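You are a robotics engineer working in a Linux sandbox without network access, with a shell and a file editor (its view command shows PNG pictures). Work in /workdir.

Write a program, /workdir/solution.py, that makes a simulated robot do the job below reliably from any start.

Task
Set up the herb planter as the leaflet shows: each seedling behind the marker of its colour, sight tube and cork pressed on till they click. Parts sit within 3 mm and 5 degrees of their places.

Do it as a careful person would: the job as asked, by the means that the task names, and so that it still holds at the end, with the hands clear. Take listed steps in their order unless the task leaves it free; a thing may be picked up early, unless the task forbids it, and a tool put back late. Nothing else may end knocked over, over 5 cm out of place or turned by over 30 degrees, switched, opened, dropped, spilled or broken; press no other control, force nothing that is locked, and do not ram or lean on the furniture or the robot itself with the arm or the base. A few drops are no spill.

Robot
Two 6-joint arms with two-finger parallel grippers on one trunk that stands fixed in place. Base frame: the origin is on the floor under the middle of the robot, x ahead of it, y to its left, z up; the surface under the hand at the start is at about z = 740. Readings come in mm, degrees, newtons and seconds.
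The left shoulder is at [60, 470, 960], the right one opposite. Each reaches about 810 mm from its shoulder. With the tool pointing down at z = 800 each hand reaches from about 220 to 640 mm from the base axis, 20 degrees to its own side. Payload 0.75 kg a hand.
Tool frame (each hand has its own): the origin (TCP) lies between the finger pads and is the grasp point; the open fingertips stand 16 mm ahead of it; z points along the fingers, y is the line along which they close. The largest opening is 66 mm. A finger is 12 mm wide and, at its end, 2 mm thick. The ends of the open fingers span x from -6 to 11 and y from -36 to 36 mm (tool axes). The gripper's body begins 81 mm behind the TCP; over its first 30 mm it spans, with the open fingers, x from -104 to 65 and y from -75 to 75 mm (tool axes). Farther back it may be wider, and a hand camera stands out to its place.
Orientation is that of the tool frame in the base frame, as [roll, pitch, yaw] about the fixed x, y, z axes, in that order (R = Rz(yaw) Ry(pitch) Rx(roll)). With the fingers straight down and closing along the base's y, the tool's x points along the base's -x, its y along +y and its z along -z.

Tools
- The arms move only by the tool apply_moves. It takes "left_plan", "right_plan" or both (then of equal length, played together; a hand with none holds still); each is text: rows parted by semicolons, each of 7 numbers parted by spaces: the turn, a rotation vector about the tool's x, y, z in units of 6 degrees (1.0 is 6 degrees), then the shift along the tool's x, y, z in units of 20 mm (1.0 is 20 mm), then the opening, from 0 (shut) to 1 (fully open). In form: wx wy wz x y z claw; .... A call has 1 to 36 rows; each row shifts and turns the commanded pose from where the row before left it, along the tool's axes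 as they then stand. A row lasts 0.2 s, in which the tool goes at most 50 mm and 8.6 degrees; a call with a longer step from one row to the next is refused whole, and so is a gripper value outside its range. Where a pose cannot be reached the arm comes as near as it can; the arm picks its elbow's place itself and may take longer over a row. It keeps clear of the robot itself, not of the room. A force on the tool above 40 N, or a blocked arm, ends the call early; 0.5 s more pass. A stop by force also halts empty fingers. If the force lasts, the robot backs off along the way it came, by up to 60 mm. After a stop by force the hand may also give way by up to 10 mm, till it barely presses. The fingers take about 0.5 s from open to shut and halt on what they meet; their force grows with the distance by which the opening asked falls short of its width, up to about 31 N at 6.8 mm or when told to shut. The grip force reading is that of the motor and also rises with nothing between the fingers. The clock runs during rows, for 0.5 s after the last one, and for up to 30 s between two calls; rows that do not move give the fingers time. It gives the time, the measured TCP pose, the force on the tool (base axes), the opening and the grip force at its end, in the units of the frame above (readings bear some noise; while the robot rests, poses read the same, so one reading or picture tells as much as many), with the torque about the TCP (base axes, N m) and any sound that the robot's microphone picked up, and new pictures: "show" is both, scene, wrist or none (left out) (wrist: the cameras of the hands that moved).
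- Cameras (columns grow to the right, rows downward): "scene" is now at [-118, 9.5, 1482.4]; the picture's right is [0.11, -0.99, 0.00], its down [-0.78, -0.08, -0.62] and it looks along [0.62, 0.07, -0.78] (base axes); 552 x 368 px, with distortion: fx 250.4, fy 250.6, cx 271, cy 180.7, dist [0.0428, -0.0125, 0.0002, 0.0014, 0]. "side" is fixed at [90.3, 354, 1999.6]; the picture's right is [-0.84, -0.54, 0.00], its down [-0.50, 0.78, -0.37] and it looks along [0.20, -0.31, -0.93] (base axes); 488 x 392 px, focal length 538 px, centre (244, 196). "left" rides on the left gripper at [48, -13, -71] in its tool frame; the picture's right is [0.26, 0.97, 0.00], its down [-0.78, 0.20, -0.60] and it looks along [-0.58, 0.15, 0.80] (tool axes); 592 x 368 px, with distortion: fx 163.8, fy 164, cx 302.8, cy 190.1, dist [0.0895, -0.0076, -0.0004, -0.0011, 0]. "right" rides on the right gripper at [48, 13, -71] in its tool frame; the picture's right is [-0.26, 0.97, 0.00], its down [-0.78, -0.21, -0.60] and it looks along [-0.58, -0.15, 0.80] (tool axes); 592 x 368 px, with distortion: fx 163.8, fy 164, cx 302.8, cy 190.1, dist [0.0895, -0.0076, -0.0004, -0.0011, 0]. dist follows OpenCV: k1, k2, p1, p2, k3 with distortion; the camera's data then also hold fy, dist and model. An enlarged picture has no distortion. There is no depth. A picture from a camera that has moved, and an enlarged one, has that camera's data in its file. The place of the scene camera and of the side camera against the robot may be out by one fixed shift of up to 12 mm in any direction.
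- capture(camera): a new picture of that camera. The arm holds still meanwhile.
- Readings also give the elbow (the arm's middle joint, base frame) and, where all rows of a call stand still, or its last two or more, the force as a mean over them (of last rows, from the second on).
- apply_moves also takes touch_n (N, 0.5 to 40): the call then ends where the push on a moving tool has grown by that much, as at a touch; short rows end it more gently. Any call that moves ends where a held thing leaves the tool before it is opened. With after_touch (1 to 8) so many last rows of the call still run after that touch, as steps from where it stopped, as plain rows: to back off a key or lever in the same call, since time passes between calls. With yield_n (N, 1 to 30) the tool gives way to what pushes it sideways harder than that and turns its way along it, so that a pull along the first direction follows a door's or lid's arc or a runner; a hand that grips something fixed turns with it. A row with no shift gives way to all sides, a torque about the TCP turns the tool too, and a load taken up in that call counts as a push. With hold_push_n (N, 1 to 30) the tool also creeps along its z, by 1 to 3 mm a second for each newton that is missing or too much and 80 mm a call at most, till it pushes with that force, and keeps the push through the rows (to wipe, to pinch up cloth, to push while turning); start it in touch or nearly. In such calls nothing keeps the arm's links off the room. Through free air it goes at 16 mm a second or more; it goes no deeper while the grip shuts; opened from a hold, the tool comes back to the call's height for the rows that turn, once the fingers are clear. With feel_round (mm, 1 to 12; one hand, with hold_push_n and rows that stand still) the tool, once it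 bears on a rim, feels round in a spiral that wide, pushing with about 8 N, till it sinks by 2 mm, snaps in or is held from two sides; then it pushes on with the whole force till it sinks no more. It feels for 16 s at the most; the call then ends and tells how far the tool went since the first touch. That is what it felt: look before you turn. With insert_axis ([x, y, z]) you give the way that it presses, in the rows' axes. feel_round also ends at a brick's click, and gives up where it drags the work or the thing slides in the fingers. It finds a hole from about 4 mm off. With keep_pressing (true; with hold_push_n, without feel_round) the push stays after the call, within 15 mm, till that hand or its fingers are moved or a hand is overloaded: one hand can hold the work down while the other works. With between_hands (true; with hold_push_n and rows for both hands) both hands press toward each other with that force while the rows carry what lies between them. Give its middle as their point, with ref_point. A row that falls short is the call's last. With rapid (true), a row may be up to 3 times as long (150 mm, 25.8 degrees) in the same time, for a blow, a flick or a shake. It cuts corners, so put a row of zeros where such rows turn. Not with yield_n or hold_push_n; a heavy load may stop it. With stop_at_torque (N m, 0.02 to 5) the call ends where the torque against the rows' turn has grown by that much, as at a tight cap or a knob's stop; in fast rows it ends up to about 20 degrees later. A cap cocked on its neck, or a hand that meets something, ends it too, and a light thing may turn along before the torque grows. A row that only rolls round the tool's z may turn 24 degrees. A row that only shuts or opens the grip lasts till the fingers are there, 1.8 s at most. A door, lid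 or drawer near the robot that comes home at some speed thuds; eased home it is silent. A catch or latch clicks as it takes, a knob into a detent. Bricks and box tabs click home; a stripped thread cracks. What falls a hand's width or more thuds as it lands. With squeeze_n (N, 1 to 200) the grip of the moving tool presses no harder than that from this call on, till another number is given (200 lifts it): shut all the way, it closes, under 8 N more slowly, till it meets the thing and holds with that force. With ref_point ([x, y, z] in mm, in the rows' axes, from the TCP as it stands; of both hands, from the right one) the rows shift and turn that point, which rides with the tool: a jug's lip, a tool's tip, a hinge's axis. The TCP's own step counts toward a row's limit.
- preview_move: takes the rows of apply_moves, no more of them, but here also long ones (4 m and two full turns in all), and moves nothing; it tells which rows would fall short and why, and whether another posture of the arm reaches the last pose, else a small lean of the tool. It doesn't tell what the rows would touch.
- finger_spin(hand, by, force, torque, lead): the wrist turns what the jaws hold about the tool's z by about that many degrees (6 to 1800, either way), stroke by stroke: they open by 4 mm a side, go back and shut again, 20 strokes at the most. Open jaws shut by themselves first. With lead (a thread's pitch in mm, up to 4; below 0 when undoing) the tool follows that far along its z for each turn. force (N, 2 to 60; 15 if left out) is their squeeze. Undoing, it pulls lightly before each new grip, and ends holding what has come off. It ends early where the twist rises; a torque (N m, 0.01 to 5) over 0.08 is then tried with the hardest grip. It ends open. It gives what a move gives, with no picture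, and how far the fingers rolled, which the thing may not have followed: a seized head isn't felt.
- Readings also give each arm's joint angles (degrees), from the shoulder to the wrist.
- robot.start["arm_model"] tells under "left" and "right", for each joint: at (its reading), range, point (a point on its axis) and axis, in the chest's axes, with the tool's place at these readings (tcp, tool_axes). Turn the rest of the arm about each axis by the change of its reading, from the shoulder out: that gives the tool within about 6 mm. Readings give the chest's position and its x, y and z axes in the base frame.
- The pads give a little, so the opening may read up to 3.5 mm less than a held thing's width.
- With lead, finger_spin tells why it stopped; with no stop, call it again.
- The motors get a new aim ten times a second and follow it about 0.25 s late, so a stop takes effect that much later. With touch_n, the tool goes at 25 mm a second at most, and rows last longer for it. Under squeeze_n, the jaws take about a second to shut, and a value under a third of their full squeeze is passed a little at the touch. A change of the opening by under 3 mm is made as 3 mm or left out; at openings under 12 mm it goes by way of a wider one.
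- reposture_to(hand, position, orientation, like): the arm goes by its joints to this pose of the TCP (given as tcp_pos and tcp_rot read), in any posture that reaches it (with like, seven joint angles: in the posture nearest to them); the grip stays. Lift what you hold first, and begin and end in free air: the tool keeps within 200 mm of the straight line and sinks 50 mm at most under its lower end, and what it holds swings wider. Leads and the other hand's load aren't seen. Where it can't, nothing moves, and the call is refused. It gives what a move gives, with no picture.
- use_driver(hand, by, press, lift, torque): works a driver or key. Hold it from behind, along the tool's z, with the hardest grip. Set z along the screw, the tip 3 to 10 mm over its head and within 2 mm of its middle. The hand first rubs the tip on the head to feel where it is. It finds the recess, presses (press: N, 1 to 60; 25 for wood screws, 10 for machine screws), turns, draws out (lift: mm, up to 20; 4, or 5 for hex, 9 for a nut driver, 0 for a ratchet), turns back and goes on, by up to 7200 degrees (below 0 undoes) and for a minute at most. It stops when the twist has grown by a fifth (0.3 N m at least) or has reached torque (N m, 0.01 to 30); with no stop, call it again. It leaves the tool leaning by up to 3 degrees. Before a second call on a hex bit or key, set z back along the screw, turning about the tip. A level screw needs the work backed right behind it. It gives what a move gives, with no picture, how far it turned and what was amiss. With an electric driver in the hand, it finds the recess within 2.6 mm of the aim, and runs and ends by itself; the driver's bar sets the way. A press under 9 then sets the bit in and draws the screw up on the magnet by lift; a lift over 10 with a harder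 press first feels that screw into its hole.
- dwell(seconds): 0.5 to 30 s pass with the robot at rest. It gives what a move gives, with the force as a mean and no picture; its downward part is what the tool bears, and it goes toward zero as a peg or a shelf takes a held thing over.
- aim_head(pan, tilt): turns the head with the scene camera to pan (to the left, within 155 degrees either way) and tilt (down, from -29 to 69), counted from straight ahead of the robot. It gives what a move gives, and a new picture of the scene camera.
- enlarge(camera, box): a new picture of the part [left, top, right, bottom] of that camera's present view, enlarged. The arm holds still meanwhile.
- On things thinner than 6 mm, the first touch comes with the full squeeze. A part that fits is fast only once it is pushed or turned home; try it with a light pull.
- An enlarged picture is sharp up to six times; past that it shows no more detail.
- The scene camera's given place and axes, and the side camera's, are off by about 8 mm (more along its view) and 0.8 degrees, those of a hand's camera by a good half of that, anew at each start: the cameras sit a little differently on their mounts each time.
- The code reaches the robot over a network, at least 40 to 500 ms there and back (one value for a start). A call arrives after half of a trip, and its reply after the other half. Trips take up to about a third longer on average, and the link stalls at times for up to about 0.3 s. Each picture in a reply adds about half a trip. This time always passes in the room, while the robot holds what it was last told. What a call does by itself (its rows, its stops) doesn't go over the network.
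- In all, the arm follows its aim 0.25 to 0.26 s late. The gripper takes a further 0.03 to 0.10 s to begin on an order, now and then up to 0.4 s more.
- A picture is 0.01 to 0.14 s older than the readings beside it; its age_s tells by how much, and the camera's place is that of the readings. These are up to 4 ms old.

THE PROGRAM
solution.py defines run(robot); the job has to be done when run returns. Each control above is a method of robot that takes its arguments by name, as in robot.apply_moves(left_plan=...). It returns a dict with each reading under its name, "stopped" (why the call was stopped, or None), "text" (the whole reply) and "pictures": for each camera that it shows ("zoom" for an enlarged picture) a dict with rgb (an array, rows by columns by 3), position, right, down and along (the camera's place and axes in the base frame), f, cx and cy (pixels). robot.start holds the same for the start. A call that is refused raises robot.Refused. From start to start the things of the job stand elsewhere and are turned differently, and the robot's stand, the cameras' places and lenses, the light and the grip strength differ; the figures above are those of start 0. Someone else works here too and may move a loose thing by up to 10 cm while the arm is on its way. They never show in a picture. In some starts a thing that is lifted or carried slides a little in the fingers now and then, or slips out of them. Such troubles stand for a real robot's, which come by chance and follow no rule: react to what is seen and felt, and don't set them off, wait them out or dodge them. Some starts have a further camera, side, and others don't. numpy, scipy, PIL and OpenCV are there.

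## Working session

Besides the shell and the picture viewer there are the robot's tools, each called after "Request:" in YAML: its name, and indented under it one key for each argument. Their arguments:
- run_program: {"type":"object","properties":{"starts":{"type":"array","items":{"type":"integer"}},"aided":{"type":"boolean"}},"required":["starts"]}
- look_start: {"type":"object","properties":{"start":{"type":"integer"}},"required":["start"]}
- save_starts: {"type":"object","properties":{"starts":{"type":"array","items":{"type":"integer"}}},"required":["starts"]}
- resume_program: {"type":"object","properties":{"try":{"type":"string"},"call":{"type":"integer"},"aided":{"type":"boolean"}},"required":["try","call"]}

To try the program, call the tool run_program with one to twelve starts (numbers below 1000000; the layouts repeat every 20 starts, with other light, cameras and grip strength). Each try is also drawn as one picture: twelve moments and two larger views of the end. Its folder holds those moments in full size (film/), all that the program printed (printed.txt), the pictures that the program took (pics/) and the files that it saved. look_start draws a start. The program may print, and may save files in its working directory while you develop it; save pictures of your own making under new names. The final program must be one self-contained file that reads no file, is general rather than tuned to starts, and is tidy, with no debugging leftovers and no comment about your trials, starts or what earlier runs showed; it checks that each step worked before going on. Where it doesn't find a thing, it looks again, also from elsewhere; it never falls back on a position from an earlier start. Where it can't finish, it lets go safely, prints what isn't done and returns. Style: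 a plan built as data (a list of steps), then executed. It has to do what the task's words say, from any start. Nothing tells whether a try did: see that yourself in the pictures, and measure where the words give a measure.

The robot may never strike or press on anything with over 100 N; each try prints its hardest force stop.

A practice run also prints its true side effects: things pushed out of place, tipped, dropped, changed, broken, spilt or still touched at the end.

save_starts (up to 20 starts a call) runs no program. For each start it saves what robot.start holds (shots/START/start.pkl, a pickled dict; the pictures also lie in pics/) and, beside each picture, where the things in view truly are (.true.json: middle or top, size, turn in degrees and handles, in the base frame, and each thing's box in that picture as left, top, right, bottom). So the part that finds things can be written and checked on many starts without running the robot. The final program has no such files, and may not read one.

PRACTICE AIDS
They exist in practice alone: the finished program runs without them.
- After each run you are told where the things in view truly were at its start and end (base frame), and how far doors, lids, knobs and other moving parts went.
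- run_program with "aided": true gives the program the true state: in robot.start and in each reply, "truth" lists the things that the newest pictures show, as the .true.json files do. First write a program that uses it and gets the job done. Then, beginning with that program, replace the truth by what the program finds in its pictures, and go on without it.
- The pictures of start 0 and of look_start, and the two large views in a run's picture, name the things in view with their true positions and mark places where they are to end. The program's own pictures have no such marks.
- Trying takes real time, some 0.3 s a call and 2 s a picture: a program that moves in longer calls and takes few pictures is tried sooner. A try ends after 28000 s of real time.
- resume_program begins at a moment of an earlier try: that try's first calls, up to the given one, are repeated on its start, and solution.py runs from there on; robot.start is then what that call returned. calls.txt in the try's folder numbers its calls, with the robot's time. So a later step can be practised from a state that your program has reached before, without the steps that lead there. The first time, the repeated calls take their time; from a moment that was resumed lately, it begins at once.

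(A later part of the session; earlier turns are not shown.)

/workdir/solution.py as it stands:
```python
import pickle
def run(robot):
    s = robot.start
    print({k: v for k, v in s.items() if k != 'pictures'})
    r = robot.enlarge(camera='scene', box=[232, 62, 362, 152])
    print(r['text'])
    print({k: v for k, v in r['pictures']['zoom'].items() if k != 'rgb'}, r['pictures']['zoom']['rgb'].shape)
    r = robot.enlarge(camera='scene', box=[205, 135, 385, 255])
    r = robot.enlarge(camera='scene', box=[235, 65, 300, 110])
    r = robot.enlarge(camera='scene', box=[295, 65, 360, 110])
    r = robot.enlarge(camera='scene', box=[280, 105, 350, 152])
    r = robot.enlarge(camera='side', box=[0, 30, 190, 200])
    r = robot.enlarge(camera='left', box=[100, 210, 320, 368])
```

View /tmp/a.png

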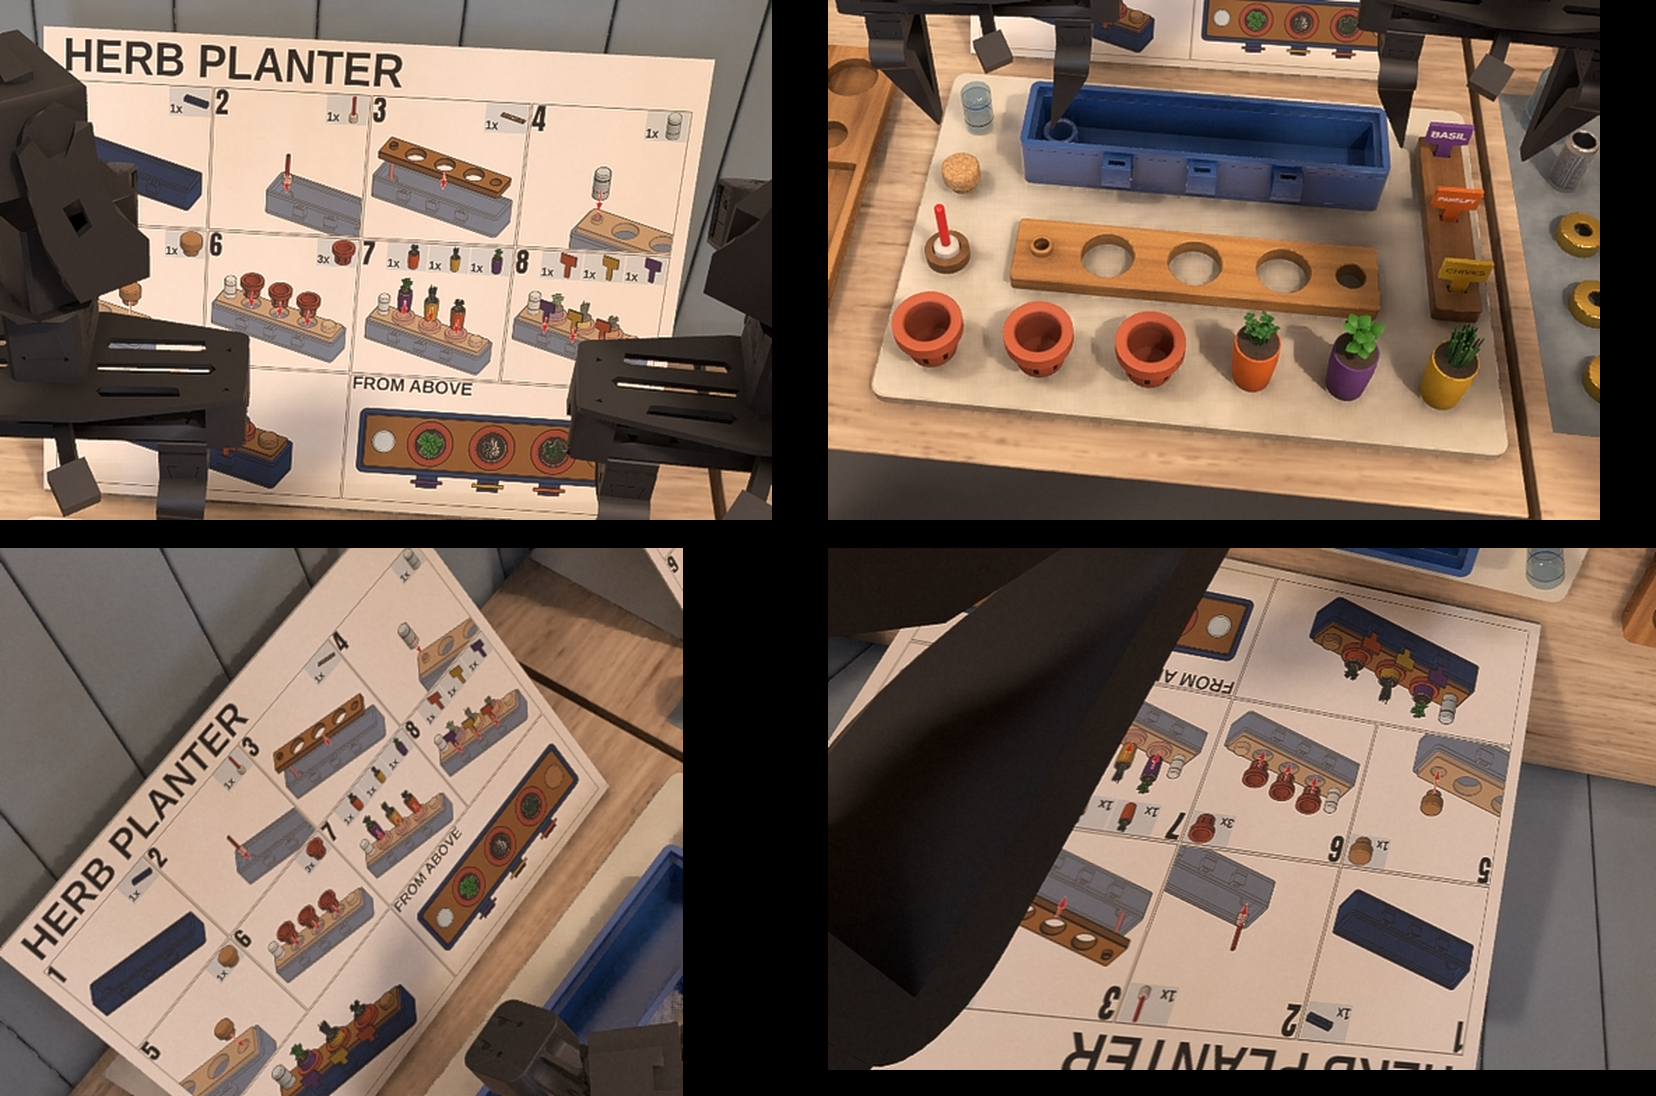

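View /tmp/b.png

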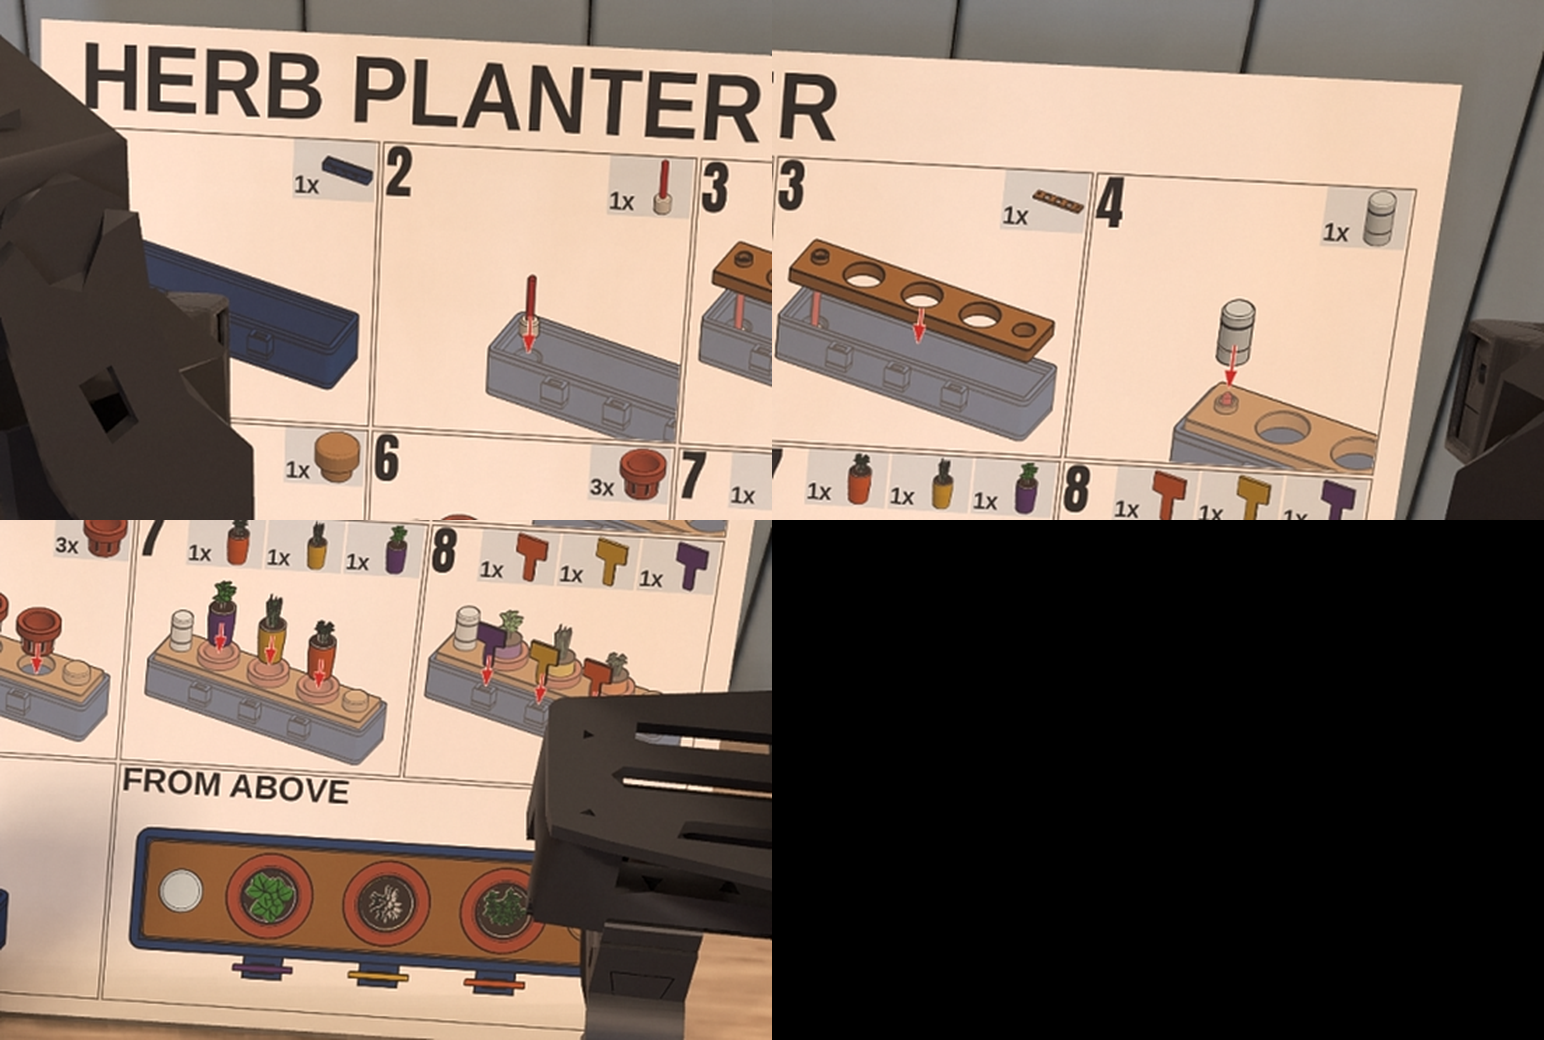

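```bash
mkdir -p /workdir/dev; cd /workdir; cat > dev/util.py <<'EOF'
from PIL import Image, ImageDraw
import numpy as np, json, glob, pickle
def mont(fs,out,cols=2,s=1.0,crop=None,label=False):
    ims=[]
    for f in fs:
        im = Image.open(f).convert('RGB') if isinstance(f,str) else Image.fromarray(f)
        if crop: im=im.crop(crop)
        im=im.resize((int(im.width*s),int(im.height*s)),Image.LANCZOS)
        if label and isinstance(f,str):
            d=ImageDraw.Draw(im); d.rectangle([0,0,170,12],fill='black'); d.text((2,0),'/'.join(f.split('/')[-3:]).replace('pics/',''),fill='yellow')
        ims.append(im)
    w=max(i.width for i in ims);h=max(i.height for i in ims)
    M=Image.new('RGB',(w*cols,h*((len(ims)+cols-1)//cols)))
    for k,im in enumerate(ims): M.paste(im,(w*(k%cols),h*(k//cols)))
    M.save(out)
EOF
python3 -c "
import sys; sys.path.insert(0,'dev')
from util import *
mont([f'shots/{i}/pics/000_scene.png' for i in range(20)],'/tmp/a.png',4,1.5,crop=(150,40,420,270),label=True)
for i in range(20):
    s=pickle.load(open(f'shots/{i}/start.pkl','rb'))
    T=json.load(open(f'shots/{i}/pics/000_scene.true.json'))['things']
    print(i,list(s['pictures']),s['head pan, tilt'],s['left_tcp_pos'],s['right_tcp_pos'],s['pictures']['scene']['position'], s['pictures']['scene']['f'],s['pictures']['left']['f'])
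    print('   ','; '.join('%s %d,%d,%d/%d'%(''.join(w[:3] for w in t['name'].split()),*t['centre'],t['yaw']) for t in T))
"
```

```text
0 ['scene', 'right', 'left', 'side'] [6.1, 51.6] [329.4, 125.6, 1012.6] [322.5, -143.0, 1026.4] [-118.     9.5 1482.4] 250.4 163.8
    levflo 390,195,785/-90; bamdec 394,-5,763/-90; sloplapot 305,190,771/-90; bassee 305,-123,790/-90; basmar 530,-210,779/-90; sloplapot 305,107,771/-90; chisee 305,-193,797/-90; chimar 390,-210,779/-90; sloplapot 305,24,771/-90; parsee 305,-53,787/-90; parmar 460,-210,779/-90; clesigtub 535,195,774/-90; corsto 465,197,765/-90; potboa 430,-5,754/-90; bluplatro 503,-5,777/-90; knuglanut 333,-325,747/-90
1 ['scene', 'right', 'left', 'side'] [6.0, 56.9] [333.5, 115.8, 1013.7] [385.5, -155.9, 975.1] [-125.1    8.5 1474.5] 260.6 163.8
    levflo 390,195,785/-90; bamdec 394,-5,763/-90; sloplapot 305,190,771/-90; bassee 305,-123,790/-90; basmar 530,-210,779/-90; sloplapot 305,107,771/-90; chisee 305,-193,797/-90; chimar 390,-210,779/-90; sloplapot 305,24,771/-90; parsee 305,-53,787/-90; parmar 460,-210,779/-90; clesigtub 535,195,774/-90; corsto 465,197,765/-90; potboa 430,-5,754/-90; bluplatro 503,-5,777/-90; knuglanut 402,-325,747/-90
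2 ['scene', 'right', 'left', 'side'] [4.1, 59.5] [313.3, 164.0, 1062.1] [387.9, -151.2, 975.1] [-128.6    5.6 1470.7] 219.3 163.8
    levflo 390,195,785/-90; bamdec 394,-5,763/-90; sloplapot 305,190,771/-90; bassee 305,-123,790/-90; basmar 530,-210,779/-90; sloplapot 305,107,771/-90; chisee 305,-193,797/-90; chimar 390,-210,779/-90; sloplapot 305,24,771/-90; parsee 305,-53,787/-90; parmar 460,-210,779/-90; clesigtub 535,195,774/-90; corsto 465,197,765/-90; potboa 430,-5,754/-90; bluplatro 503,-5,777/-90; knuglanut 402,-325,747/-90
3 ['scene', 'right', 'left', 'side'] [-24.5, 59.6] [283.1, 55.6, 1050.2] [359.3, -211.5, 1018.8] [-135.4  -32.6 1470.7] 221.7 163.8
    levflo 390,145,785/-90; bamdec 394,-55,763/-90; sloplapot 305,140,771/-90; bassee 305,-173,790/-90; basmar 530,-260,779/-90; sloplapot 305,57,771/-90; chisee 305,-243,797/-90; chimar 390,-260,779/-90; sloplapot 305,-26,771/-90; parsee 305,-103,787/-90; parmar 460,-260,779/-90; clesigtub 535,145,774/-90; corsto 465,147,765/-90; potboa 430,-55,754/-90; knuglanut 333,-375,747/-90; knuglanut 402,-375,747/-90
4 ['scene', 'right', 'left', 'side'] [-7.7, 61.1] [330.6, 123.2, 1029.4] [272.8, -94.9, 1074.9] [-131.5  -10.3 1468.6] 263.2 163.8
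    levflo 390,195,785/-90; bamdec 394,-5,763/-90; sloplapot 305,190,771/-90; bassee 305,-123,790/-90; basmar 530,-210,779/-90; sloplapot 305,107,771/-90; chisee 305,-193,797/-90; chimar 390,-210,779/-90; sloplapot 305,24,771/-90; parsee 305,-53,787/-90; parmar 460,-210,779/-90; clesigtub 535,195,774/-90; corsto 465,197,765/-90; potboa 430,-5,754/-90; bluplatro 503,-5,777/-90; knuglanut 333,-325,747/-90
5 ['scene', 'right', 'left', 'side'] [5.2, 50.0] [266.3, 113.4, 1075.9] [267.9, -107.6, 1078.7] [-115.9    8.3 1484.9] 268.9 163.8
    levflo 390,195,785/-90; bamdec 394,-5,763/-90; sloplapot 305,190,771/-90; bassee 305,-123,790/-90; basmar 530,-210,779/-90; sloplapot 305,107,771/-90; chisee 305,-193,797/-90; chimar 390,-210,779/-90; sloplapot 305,24,771/-90; parsee 305,-53,787/-90; parmar 460,-210,779/-90; clesigtub 535,195,774/-90; corsto 465,197,765/-90; potboa 430,-5,754/-90; knuglanut 333,-325,747/-90; bluplatro 503,-5,777/-90
6 ['scene', 'right', 'left', 'side'] [-10.2, 55.1] [371.0, 191.6, 1030.1] [339.5, -94.0, 1011.5] [-123.5  -15.1 1477.1] 248.9 163.8
    levflo 490,245,785/-90; bamdec 494,45,763/-90; sloplapot 405,240,771/-90; bassee 405,-73,790/-90; basmar 630,-160,779/-90; sloplapot 405,157,771/-90; chisee 405,-143,797/-90; chimar 490,-160,779/-90; sloplapot 405,74,771/-90; parsee 405,-3,787/-90; parmar 560,-160,779/-90; clesigtub 635,245,774/-90; corsto 565,247,765/-90; knuglanut 433,-275,747/-90; potboa 530,45,754/-90; knuglanut 502,-275,747/-90
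7 ['scene', 'right', 'left', 'side'] [-6.0, 54.9] [366.7, 199.6, 1035.9] [260.4, -125.2, 1088.9] [-122.4   -8.8 1477.4] 222.5 163.8
    levflo 390,195,785/-90; bamdec 394,-5,763/-90; sloplapot 305,190,771/-90; bassee 305,-123,790/-90; basmar 530,-210,779/-90; sloplapot 305,107,771/-90; chisee 305,-193,797/-90; chimar 390,-210,779/-90; sloplapot 305,24,771/-90; parsee 305,-53,787/-90; parmar 460,-210,779/-90; clesigtub 535,195,774/-90; corsto 465,197,765/-90; bretra 438,394,756/-90; bluplatro 503,-5,777/-90; potboa 430,-5,754/-90
8 ['scene', 'right', 'left', 'side'] [-12.9, 52.2] [269.4, 105.3, 1088.1] [366.3, -199.5, 1018.2] [-120.6  -19.9 1481.4] 215.5 163.8
    levflo 440,145,785/-90; bamdec 444,-55,763/-90; sloplapot 355,140,771/-90; bassee 355,-173,790/-90; basmar 580,-260,779/-90; sloplapot 355,57,771/-90; chisee 355,-243,797/-90; chimar 440,-260,779/-90; sloplapot 355,-26,771/-90; parsee 355,-103,787/-90; parmar 510,-260,779/-90; clesigtub 585,145,774/-90; corsto 515,147,765/-90; knuglanut 383,-375,747/-90; potboa 480,-55,754/-90; knuglanut 452,-375,747/-90
9 ['scene', 'right', 'left', 'side'] [-11.7, 60.5] [345.0, 71.4, 1012.5] [312.0, -165.9, 1098.6] [-131.5  -15.7 1469.3] 213.0 163.8
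    levflo 390,145,785/-90; bamdec 394,-55,763/-90; sloplapot 305,140,771/-90; bassee 305,-173,790/-90; basmar 530,-260,779/-90; sloplapot 305,57,771/-90; chisee 305,-243,797/-90; chimar 390,-260,779/-90; sloplapot 305,-26,771/-90; parsee 305,-103,787/-90; parmar 460,-260,779/-90; clesigtub 535,145,774/-90; corsto 465,147,765/-90; potboa 430,-55,754/-90; bluplatro 503,-55,777/-90; bretra 438,344,756/-90
10 ['scene', 'right', 'left', 'side'] [-10.8, 49.4] [424.1, 240.8, 999.6] [329.3, -125.0, 1053.2] [-116.5  -17.2 1485.8] 225.6 163.8
    levflo 440,245,785/-90; bamdec 444,45,763/-90; sloplapot 355,240,771/-90; bassee 355,-73,790/-90; basmar 580,-160,779/-90; sloplapot 355,157,771/-90; chisee 355,-143,797/-90; chimar 440,-160,779/-90; sloplapot 355,74,771/-90; parsee 355,-3,787/-90; parmar 510,-160,779/-90; clesigtub 585,245,774/-90; corsto 515,247,765/-90; bluplatro 553,45,777/-90; potboa 480,45,754/-90; bretra 488,444,756/-90
11 ['scene', 'right', 'left', 'side'] [-4.6, 47.4] [272.0, 97.1, 1080.9] [390.8, -142.9, 975.3] [-112.8   -7.6 1489.2] 271.5 163.8
    levflo 440,195,785/-90; bamdec 444,-5,763/-90; sloplapot 355,190,771/-90; bassee 355,-123,790/-90; basmar 580,-210,779/-90; sloplapot 355,107,771/-90; chisee 355,-193,797/-90; chimar 440,-210,779/-90; sloplapot 355,24,771/-90; parsee 355,-53,787/-90; parmar 510,-210,779/-90; clesigtub 585,195,774/-90; corsto 515,197,765/-90; potboa 480,-5,754/-90; knuglanut 383,-325,747/-90; knuglanut 452,-325,747/-90
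12 ['scene', 'right', 'left', 'side'] [-9.9, 49.8] [314.4, 162.3, 1071.5] [334.1, -113.0, 1031.8] [-116.7  -15.8 1485.3] 287.4 163.8
    levflo 440,245,785/-90; bamdec 444,45,763/-90; sloplapot 355,240,771/-90; bassee 355,-73,790/-90; basmar 580,-160,779/-90; sloplapot 355,157,771/-90; chisee 355,-143,797/-90; chimar 440,-160,779/-90; sloplapot 355,74,771/-90; parsee 355,-3,787/-90; parmar 510,-160,779/-90; clesigtub 585,245,774/-90; corsto 515,247,765/-90; knuglanut 383,-275,747/-90; knuglanut 452,-275,747/-90; potboa 480,45,754/-90
13 ['scene', 'right', 'left', 'side'] [-12.1, 45.7] [330.5, 124.3, 1047.4] [317.9, -152.1, 1019.9] [-112.7  -20.3 1492. ] 280.1 163.8
    levflo 390,145,785/-90; bamdec 394,-55,763/-90; sloplapot 305,140,771/-90; bassee 305,-173,790/-90; basmar 530,-260,779/-90; sloplapot 305,57,771/-90; chisee 305,-243,797/-90; chimar 390,-260,779/-90; sloplapot 305,-26,771/-90; parsee 305,-103,787/-90; parmar 460,-260,779/-90; clesigtub 535,145,774/-90; corsto 465,147,765/-90; potboa 430,-55,754/-90; bluplatro 503,-55,777/-90; knuglanut 333,-375,747/-90
14 ['scene', 'right', 'left', 'side'] [-29.0, 44.4] [281.6, 63.5, 1046.2] [353.7, -222.3, 1076.5] [-121.5  -47.5 1494.1] 205.8 163.8
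    levflo 390,95,785/-90; bamdec 394,-105,763/-90; sloplapot 305,90,771/-90; bassee 305,-223,790/-90; basmar 530,-310,779/-90; sloplapot 305,7,771/-90; chisee 305,-293,797/-90; chimar 390,-310,779/-90; sloplapot 305,-76,771/-90; parsee 305,-153,787/-90; parmar 460,-310,779/-90; clesigtub 535,95,774/-90; corsto 465,97,765/-90; potboa 430,-105,754/-90; bluplatro 503,-105,777/-90; knuglanut 333,-425,747/-90
15 ['scene', 'right', 'left', 'side'] [-5.3, 56.6] [273.8, 91.9, 1062.4] [275.7, -85.1, 1060.5] [-124.5   -7.7 1474.9] 231.0 163.8
    levflo 390,195,785/-90; bamdec 394,-5,763/-90; sloplapot 305,190,771/-90; bassee 305,-123,790/-90; basmar 530,-210,779/-90; sloplapot 305,107,771/-90; chisee 305,-193,797/-90; chimar 390,-210,779/-90; sloplapot 305,24,771/-90; parsee 305,-53,787/-90; parmar 460,-210,779/-90; clesigtub 535,195,774/-90; corsto 465,197,765/-90; potboa 430,-5,754/-90; bluplatro 503,-5,777/-90; knuglanut 333,-325,747/-90
16 ['scene', 'right', 'left', 'side'] [10.9, 58.4] [341.1, 88.9, 975.2] [347.6, -230.9, 1031.0] [-128.3   15.  1472.3] 246.2 163.8
    levflo 440,145,785/-90; bamdec 444,-55,763/-90; sloplapot 355,140,771/-90; bassee 355,-173,790/-90; basmar 580,-260,779/-90; sloplapot 355,57,771/-90; chisee 355,-243,797/-90; chimar 440,-260,779/-90; sloplapot 355,-26,771/-90; parsee 355,-103,787/-90; parmar 510,-260,779/-90; clesigtub 585,145,774/-90; corsto 515,147,765/-90; potboa 480,-55,754/-90; knuglanut 383,-375,747/-90; bluplatro 553,-55,777/-90
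17 ['scene', 'right', 'left', 'side'] [21.9, 55.3] [314.0, 162.1, 1074.3] [264.6, -115.1, 1084.3] [-128.5   31.5 1476.7] 208.5 163.8
    levflo 390,195,785/-90; bamdec 394,-5,763/-90; sloplapot 305,190,771/-90; bassee 305,-123,790/-90; basmar 530,-210,779/-90; sloplapot 305,107,771/-90; chisee 305,-193,797/-90; chimar 390,-210,779/-90; sloplapot 305,24,771/-90; parsee 305,-53,787/-90; parmar 460,-210,779/-90; clesigtub 535,195,774/-90; corsto 465,197,765/-90; potboa 430,-5,754/-90; bluplatro 503,-5,777/-90; knuglanut 333,-325,747/-90
18 ['scene', 'right', 'left', 'side'] [-7.3, 58.3] [348.8, 44.6, 974.4] [403.2, -371.8, 1045.2] [-127.2  -10.1 1472.5] 264.5 163.8
    levflo 390,95,785/-90; bamdec 394,-105,763/-90; sloplapot 305,90,771/-90; bassee 305,-223,790/-90; basmar 530,-310,779/-90; sloplapot 305,7,771/-90; chisee 305,-293,797/-90; chimar 390,-310,779/-90; sloplapot 305,-76,771/-90; parsee 305,-153,787/-90; parmar 460,-310,779/-90; clesigtub 535,95,774/-90; corsto 465,97,765/-90; potboa 430,-105,754/-90; bluplatro 503,-105,777/-90; knuglanut 402,-425,747/-90
19 ['scene', 'right', 'left', 'side'] [-14.8, 45.0] [313.5, 164.1, 1053.6] [371.8, -189.3, 1005.7] [-113.   -24.9 1493. ] 217.6 163.8
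    levflo 440,195,785/-90; bamdec 444,-5,763/-90; sloplapot 355,190,771/-90; bassee 355,-123,790/-90; basmar 580,-210,779/-90; sloplapot 355,107,771/-90; chisee 355,-193,797/-90; chimar 440,-210,779/-90; sloplapot 355,24,771/-90; parsee 355,-53,787/-90; parmar 510,-210,779/-90; clesigtub 585,195,774/-90; corsto 515,197,765/-90; knuglanut 383,-325,747/-90; knuglanut 452,-325,747/-90; knuglanut 521,-325,747/-90
```

View /tmp/a.png

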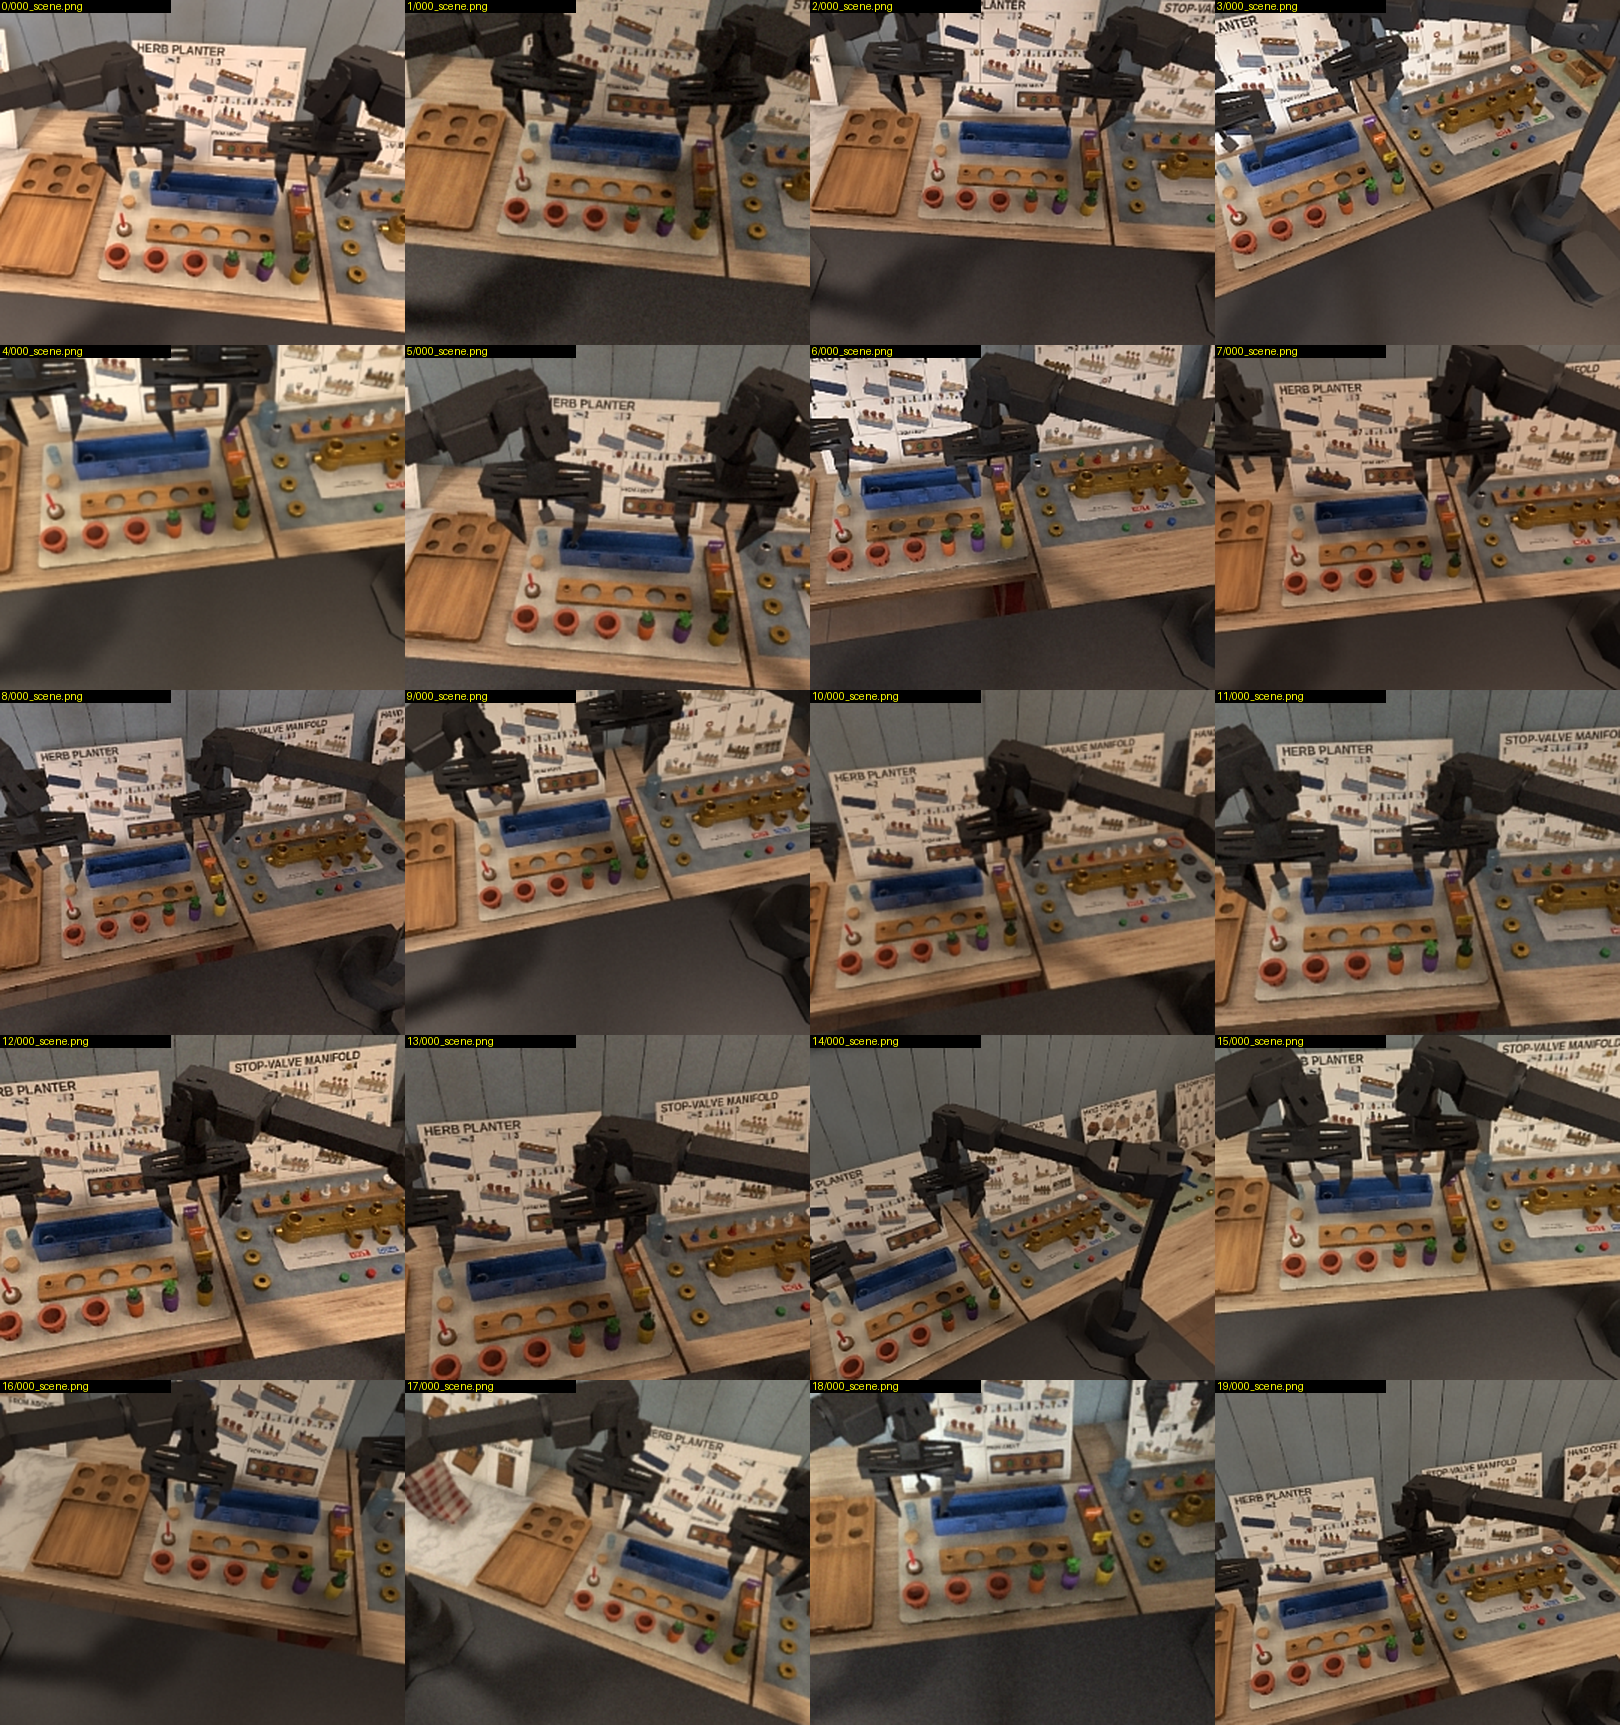

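```bash
cd /workdir; cat > dev/exp_head.py <<'EOF'
import os, sys, pickle, time
import numpy as np
from scipy.spatial.transform import Rotation as Rot
np.set_printoptions(precision=1, suppress=True, linewidth=200)
LOG=[]
def strip(r):
    o={k:v for k,v in r.items() if k not in('pictures',)}
    o['pictures']={c:{k:v for k,v in p.items() if k!='rgb'} for c,p in (r.get('pictures') or {}).items()}
    return o
def down(yaw=0,pitch=0,roll=0):
    return Rot.from_euler('xyz',[roll,pitch,yaw],degrees=True).as_matrix()@np.diag([-1.,1,-1])
class Arm:
    def __init__(s,robot,side):
        s.robot=robot;s.side=side;s.read(robot.start);s.cp=s.p.copy();s.cR=s.R.copy();s.claw=1.0
    def read(s,r):
        s.r=r
        s.p=np.array(r[s.side+'_tcp_pos']);s.R=Rot.from_euler('xyz',r[s.side+'_tcp_rot'],degrees=True).as_matrix()
    def rows(s,p,R,step=30.,turn=7.,hold=0):
        d=np.array(p)-s.cp; w=Rot.from_matrix(s.cR.T@R).as_rotvec()
        n=max(1,int(np.ceil(np.linalg.norm(d)/step)),int(np.ceil(np.degrees(np.linalg.norm(w))/turn)))
        out=[];Rk=s.cR
        for k in range(n):
            out.append([*(np.degrees(w)/n/6),*(Rk.T@d/n/20),s.claw]); Rk=Rk@Rot.from_rotvec(w/n).as_matrix()
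        out+= [[0]*6+[s.claw]]*hold
        return out
    def go(s,p,R=None,step=30.,hold=1,show=None,quiet=False,**kw):
        R=s.cR if R is None else R
        rows=s.rows(p,R,step,hold=hold)
        txt=';'.join(' '.join('%.5f'%v for v in r) for r in rows)
        if show: kw['show']=show
        r=s.robot.apply_moves(**{s.side+'_plan':txt},**kw)
        s.cp=np.array(p,float);s.cR=R;s.read(r)
        o=strip(r);o['cmd']=(s.side,s.cp.copy(),s.cR.copy());LOG.append(o)
        if not quiet: print(s.side,'cmd',s.cp,'err',s.p-s.cp,'rot',np.degrees(Rot.from_matrix(s.R@s.cR.T).as_rotvec()),'F',r[s.side+'_contact_force'],'q',r[s.side+'_joint angles'],r['stopped'],'t',r['t'])
        return r
def save():
    pickle.dump(LOG,open('log.pkl','wb'))
EOF
cat dev/exp_head.py > solution.py; cat >> solution.py <<'EOF'
def run(robot):
    print(os.getcwd(), os.path.exists('/workdir/dev'), sys.version, os.cpu_count())
    L=Arm(robot,'left');R=Arm(robot,'right')
    r=L.go(L.cp,hold=2); print(r['text'])
    L.go(L.cp,hold=2)
    R.go([300,-350,1020],down())
    r=L.go([400,120,950],down(),show='wrist'); print(r['text'])
    L.go(L.cp,hold=3)
    for d in ([1,0,0],[-1,0,0],[0,1,0],[0,-1,0],[0,0,1],[0,0,-1]):
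        for k in range(7):
            L.go(L.cp+np.array(d)*2.0)
    for p in ([390,195,880],[465,197,880],[535,195,880],[510,120,870],[510,60,870],[510,-5,870],[510,-130,870],[394,-130,860],[394,-5,860],[394,120,860],[305,107,860]):
        L.go(p,show='wrist')
    L.go([300,350,1020])
    robot.aim_head(pan=0,tilt=52)
    save()
EOF
```

```text
(no output)
```

Request:
run_program:
  starts: [0]

```text
start 0: the program ran to its end; ended at 71 s after 60 calls; force stops 0; side effects: none; picture: runs/003_start0/film.png
truly, at the start (base frame, mm): level float middle [390.0, 195.0, 785.0], turned -90.0 degrees; bamboo deck middle [394.0, -5.0, 763.0], turned -90.0 degrees; slotted plant pot middle [305.0, 190.0, 771.0], turned -90.0 degrees; basil seedling middle [305.0, -123.0, 790.0], turned -90.0 degrees; basil marker middle [530.0, -210.0, 779.0], turned -90.0 degrees; slotted plant pot middle [305.0, 107.0, 771.0], turned -90.0 degrees; chives seedling middle [305.0, -193.0, 797.0], turned -90.0 degrees; chives marker middle [390.0, -210.0, 779.0], turned -90.0 degrees; slotted plant pot middle [305.0, 24.0, 771.0], turned -90.0 degrees; parsley seedling middle [305.0, -53.0, 787.0], turned -90.0 degrees; parsley marker middle [460.0, -210.0, 779.0], turned -90.0 degrees; clear sight tube middle [535.0, 195.0, 774.0], turned -90.0 degrees; cork stopper middle [465.0, 197.0, 765.0], turned -90.0 degrees; potting board middle [430.0, -5.0, 754.0], turned -90.0 degrees; blue planter trough middle [503.0, -5.0, 777.0], turned -90.0 degrees; knurled gland nut middle [333.0, -325.0, 747.0], turned -90.0 degrees
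truly, at the end (base frame, mm): level float middle [390.0, 195.0, 785.0], turned -90.0 degrees; bamboo deck middle [394.0, -5.0, 763.0], turned -90.0 degrees; slotted plant pot middle [305.0, 190.0, 771.0], turned -90.0 degrees; basil seedling middle [305.0, -123.0, 790.0], turned -90.0 degrees; basil marker middle [530.0, -210.0, 779.0], turned -90.0 degrees; slotted plant pot middle [305.0, 107.0, 771.0], turned -90.0 degrees; chives seedling middle [305.0, -193.0, 797.0], turned -90.0 degrees; chives marker middle [390.0, -210.0, 779.0], turned -90.0 degrees; slotted plant pot middle [305.0, 24.0, 771.0], turned -90.0 degrees; parsley seedling middle [305.0, -53.0, 787.0], turned -90.0 degrees; parsley marker middle [460.0, -210.0, 779.0], turned -90.0 degrees; clear sight tube middle [535.0, 195.0, 774.0], turned -90.0 degrees; cork stopper middle [465.0, 197.0, 765.0], turned -90.0 degrees; knurled gland nut middle [333.0, -325.0, 747.0], turned -90.0 degrees; knurled gland nut middle [402.0, -325.0, 747.0], turned -90.0 degrees; green index cap middle [312.0, -502.0, 747.0], turned -90.0 degrees
7, 27.5, 0.0, 69.9, 0.1, 83.2, 45.7] None t 45.4
left cmd [400. 120. 958.] err [ 0.7 -0.3  2.1] rot [-0.1  0.1  0. ] F [2.0, -1.0, 0.8] q [45.7, 27.5, 0.0, 69.9, 0.1, 82.6, 45.7] None t 46.4
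left cmd [400. 120. 956.] err [ 1.  -0.6  3.8] rot [-0.2  0.  -0. ] F [1.1, -0.4, 1.7] q [45.7, 27.5, 0.0, 70.0, 0.1, 82.5, 45.7] None t 47.4
left cmd [400. 120. 954.] err [ 1.  -0.5  3.8] rot [-0.1  0.  -0. ] F [1.5, -1.4, 1.6] q [45.8, 27.5, 0.0, 70.3, 0.1, 82.1, 45.7] None t 48.5
left cmd [400. 120. 952.] err [ 0.6 -0.3  4.1] rot [-0.2  0.  -0. ] F [1.4, -1.1, 2.1] q [45.8, 27.5, 0.0, 70.7, 0.2, 81.7, 45.7] None t 49.5
left cmd [400. 120. 950.] err [ 1.2 -0.8  5.2] rot [-0.3 -0.1 -0. ] F [0.6, -1.0, 1.7] q [45.8, 27.5, 0.0, 70.8, 0.2, 81.4, 45.7] None t 50.5
left cmd [390. 195. 880.] err [ 0.1  0.3 -6.7] rot [0.6 1.  0.1] F [4.3, -2.9, -0.2] q [39.7, 22.3, 0.0, 95.9, 0.2, 62.9, 39.6] None t 52.1
left cmd [465. 197. 880.] err [-1.4 -0.9  2. ] rot [-0.1  0.2  0.1] F [-5.1, 2.8, -0.1] q [34.1, 31.3, 0.0, 78.9, 0.3, 69.9, 34.0] None t 53.6
left cmd [535. 195. 880.] err [-1.3 -1.3  1.1] rot [-0.1  0.3  0. ] F [-6.2, 4.6, -1.0] q [30.2, 44.8, 0.0, 54.8, 0.3, 80.7, 30.1] None t 55.1
left cmd [510. 120. 870.] err [-0.7 -2.4  2.3] rot [-0.1  0.3 -0.3] F [-6.7, 4.8, -0.5] q [38.0, 51.9, 0.0, 43.0, 0.4, 85.3, 37.6] None t 56.6
left cmd [510.  60. 870.] err [ 1.1 21.4  2. ] rot [-0.2  0.2 -0.2] F [-2.0, 1.8, 0.6] q [40.6, 66.7, 0.0, 14.2, 0.3, 99.1, 40.4] None t 57.8
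left cmd [510.  -5. 870.] err [ 1.  86.4  1. ] rot [-0.2  0.3 -0.1] F [-0.4, 0.9, 1.3] q [40.6, 67.5, 0.0, 12.8, 0.3, 99.9, 40.5] None t 58.7
left cmd [ 510. -130.  870.] err [  1.  211.2   1.1] rot [-0.2  0.2  0. ] F [-0.7, 0.9, 0.0] q [40.7, 67.6, 0.0, 12.5, 0.3, 100.0, 40.7] None t 59.6
left cmd [ 394. -130.  860.] err [ -2.1 210.5  -9.8] rot [ 0.8  0.9 -0.2] F [3.7, -5.7, -0.5] q [49.5, 39.0, 0.0, 71.6, 0.3, 70.6, 49.2] None t 61.5
left cmd [394.  -5. 860.] err [ -1.6 211.7  -4.6] rot [0.3 0.8 0.1] F [3.9, -2.8, -0.8] q [38.2, 23.0, 0.0, 98.7, 0.3, 59.1, 38.2] None t 63.3
left cmd [394. 120. 860.] err [ -0.2 210.2  -5.6] rot [-0.2  0.9  0. ] F [4.3, -1.4, -1.5] q [22.4, 13.4, 0.0, 114.4, 0.7, 52.9, 22.0] None t 65.2
left cmd [305. 107. 860.] err [ -1.  211.8  -1.3] rot [-0.3  0.5  0.1] F [2.5, -2.4, -1.9] q [31.4, 1.1, 0.0, 130.9, 0.8, 48.4, 30.9] None t 66.7
left cmd [ 300.  350. 1020.] err [ -4.9 211.6  -4.4] rot [-1.1  0.1  0. ] F [-3.0, -1.0, -1.4] q [-22.0, -19.2, 0.0, 118.3, 0.9, 81.4, -22.2] None t 69.6
```

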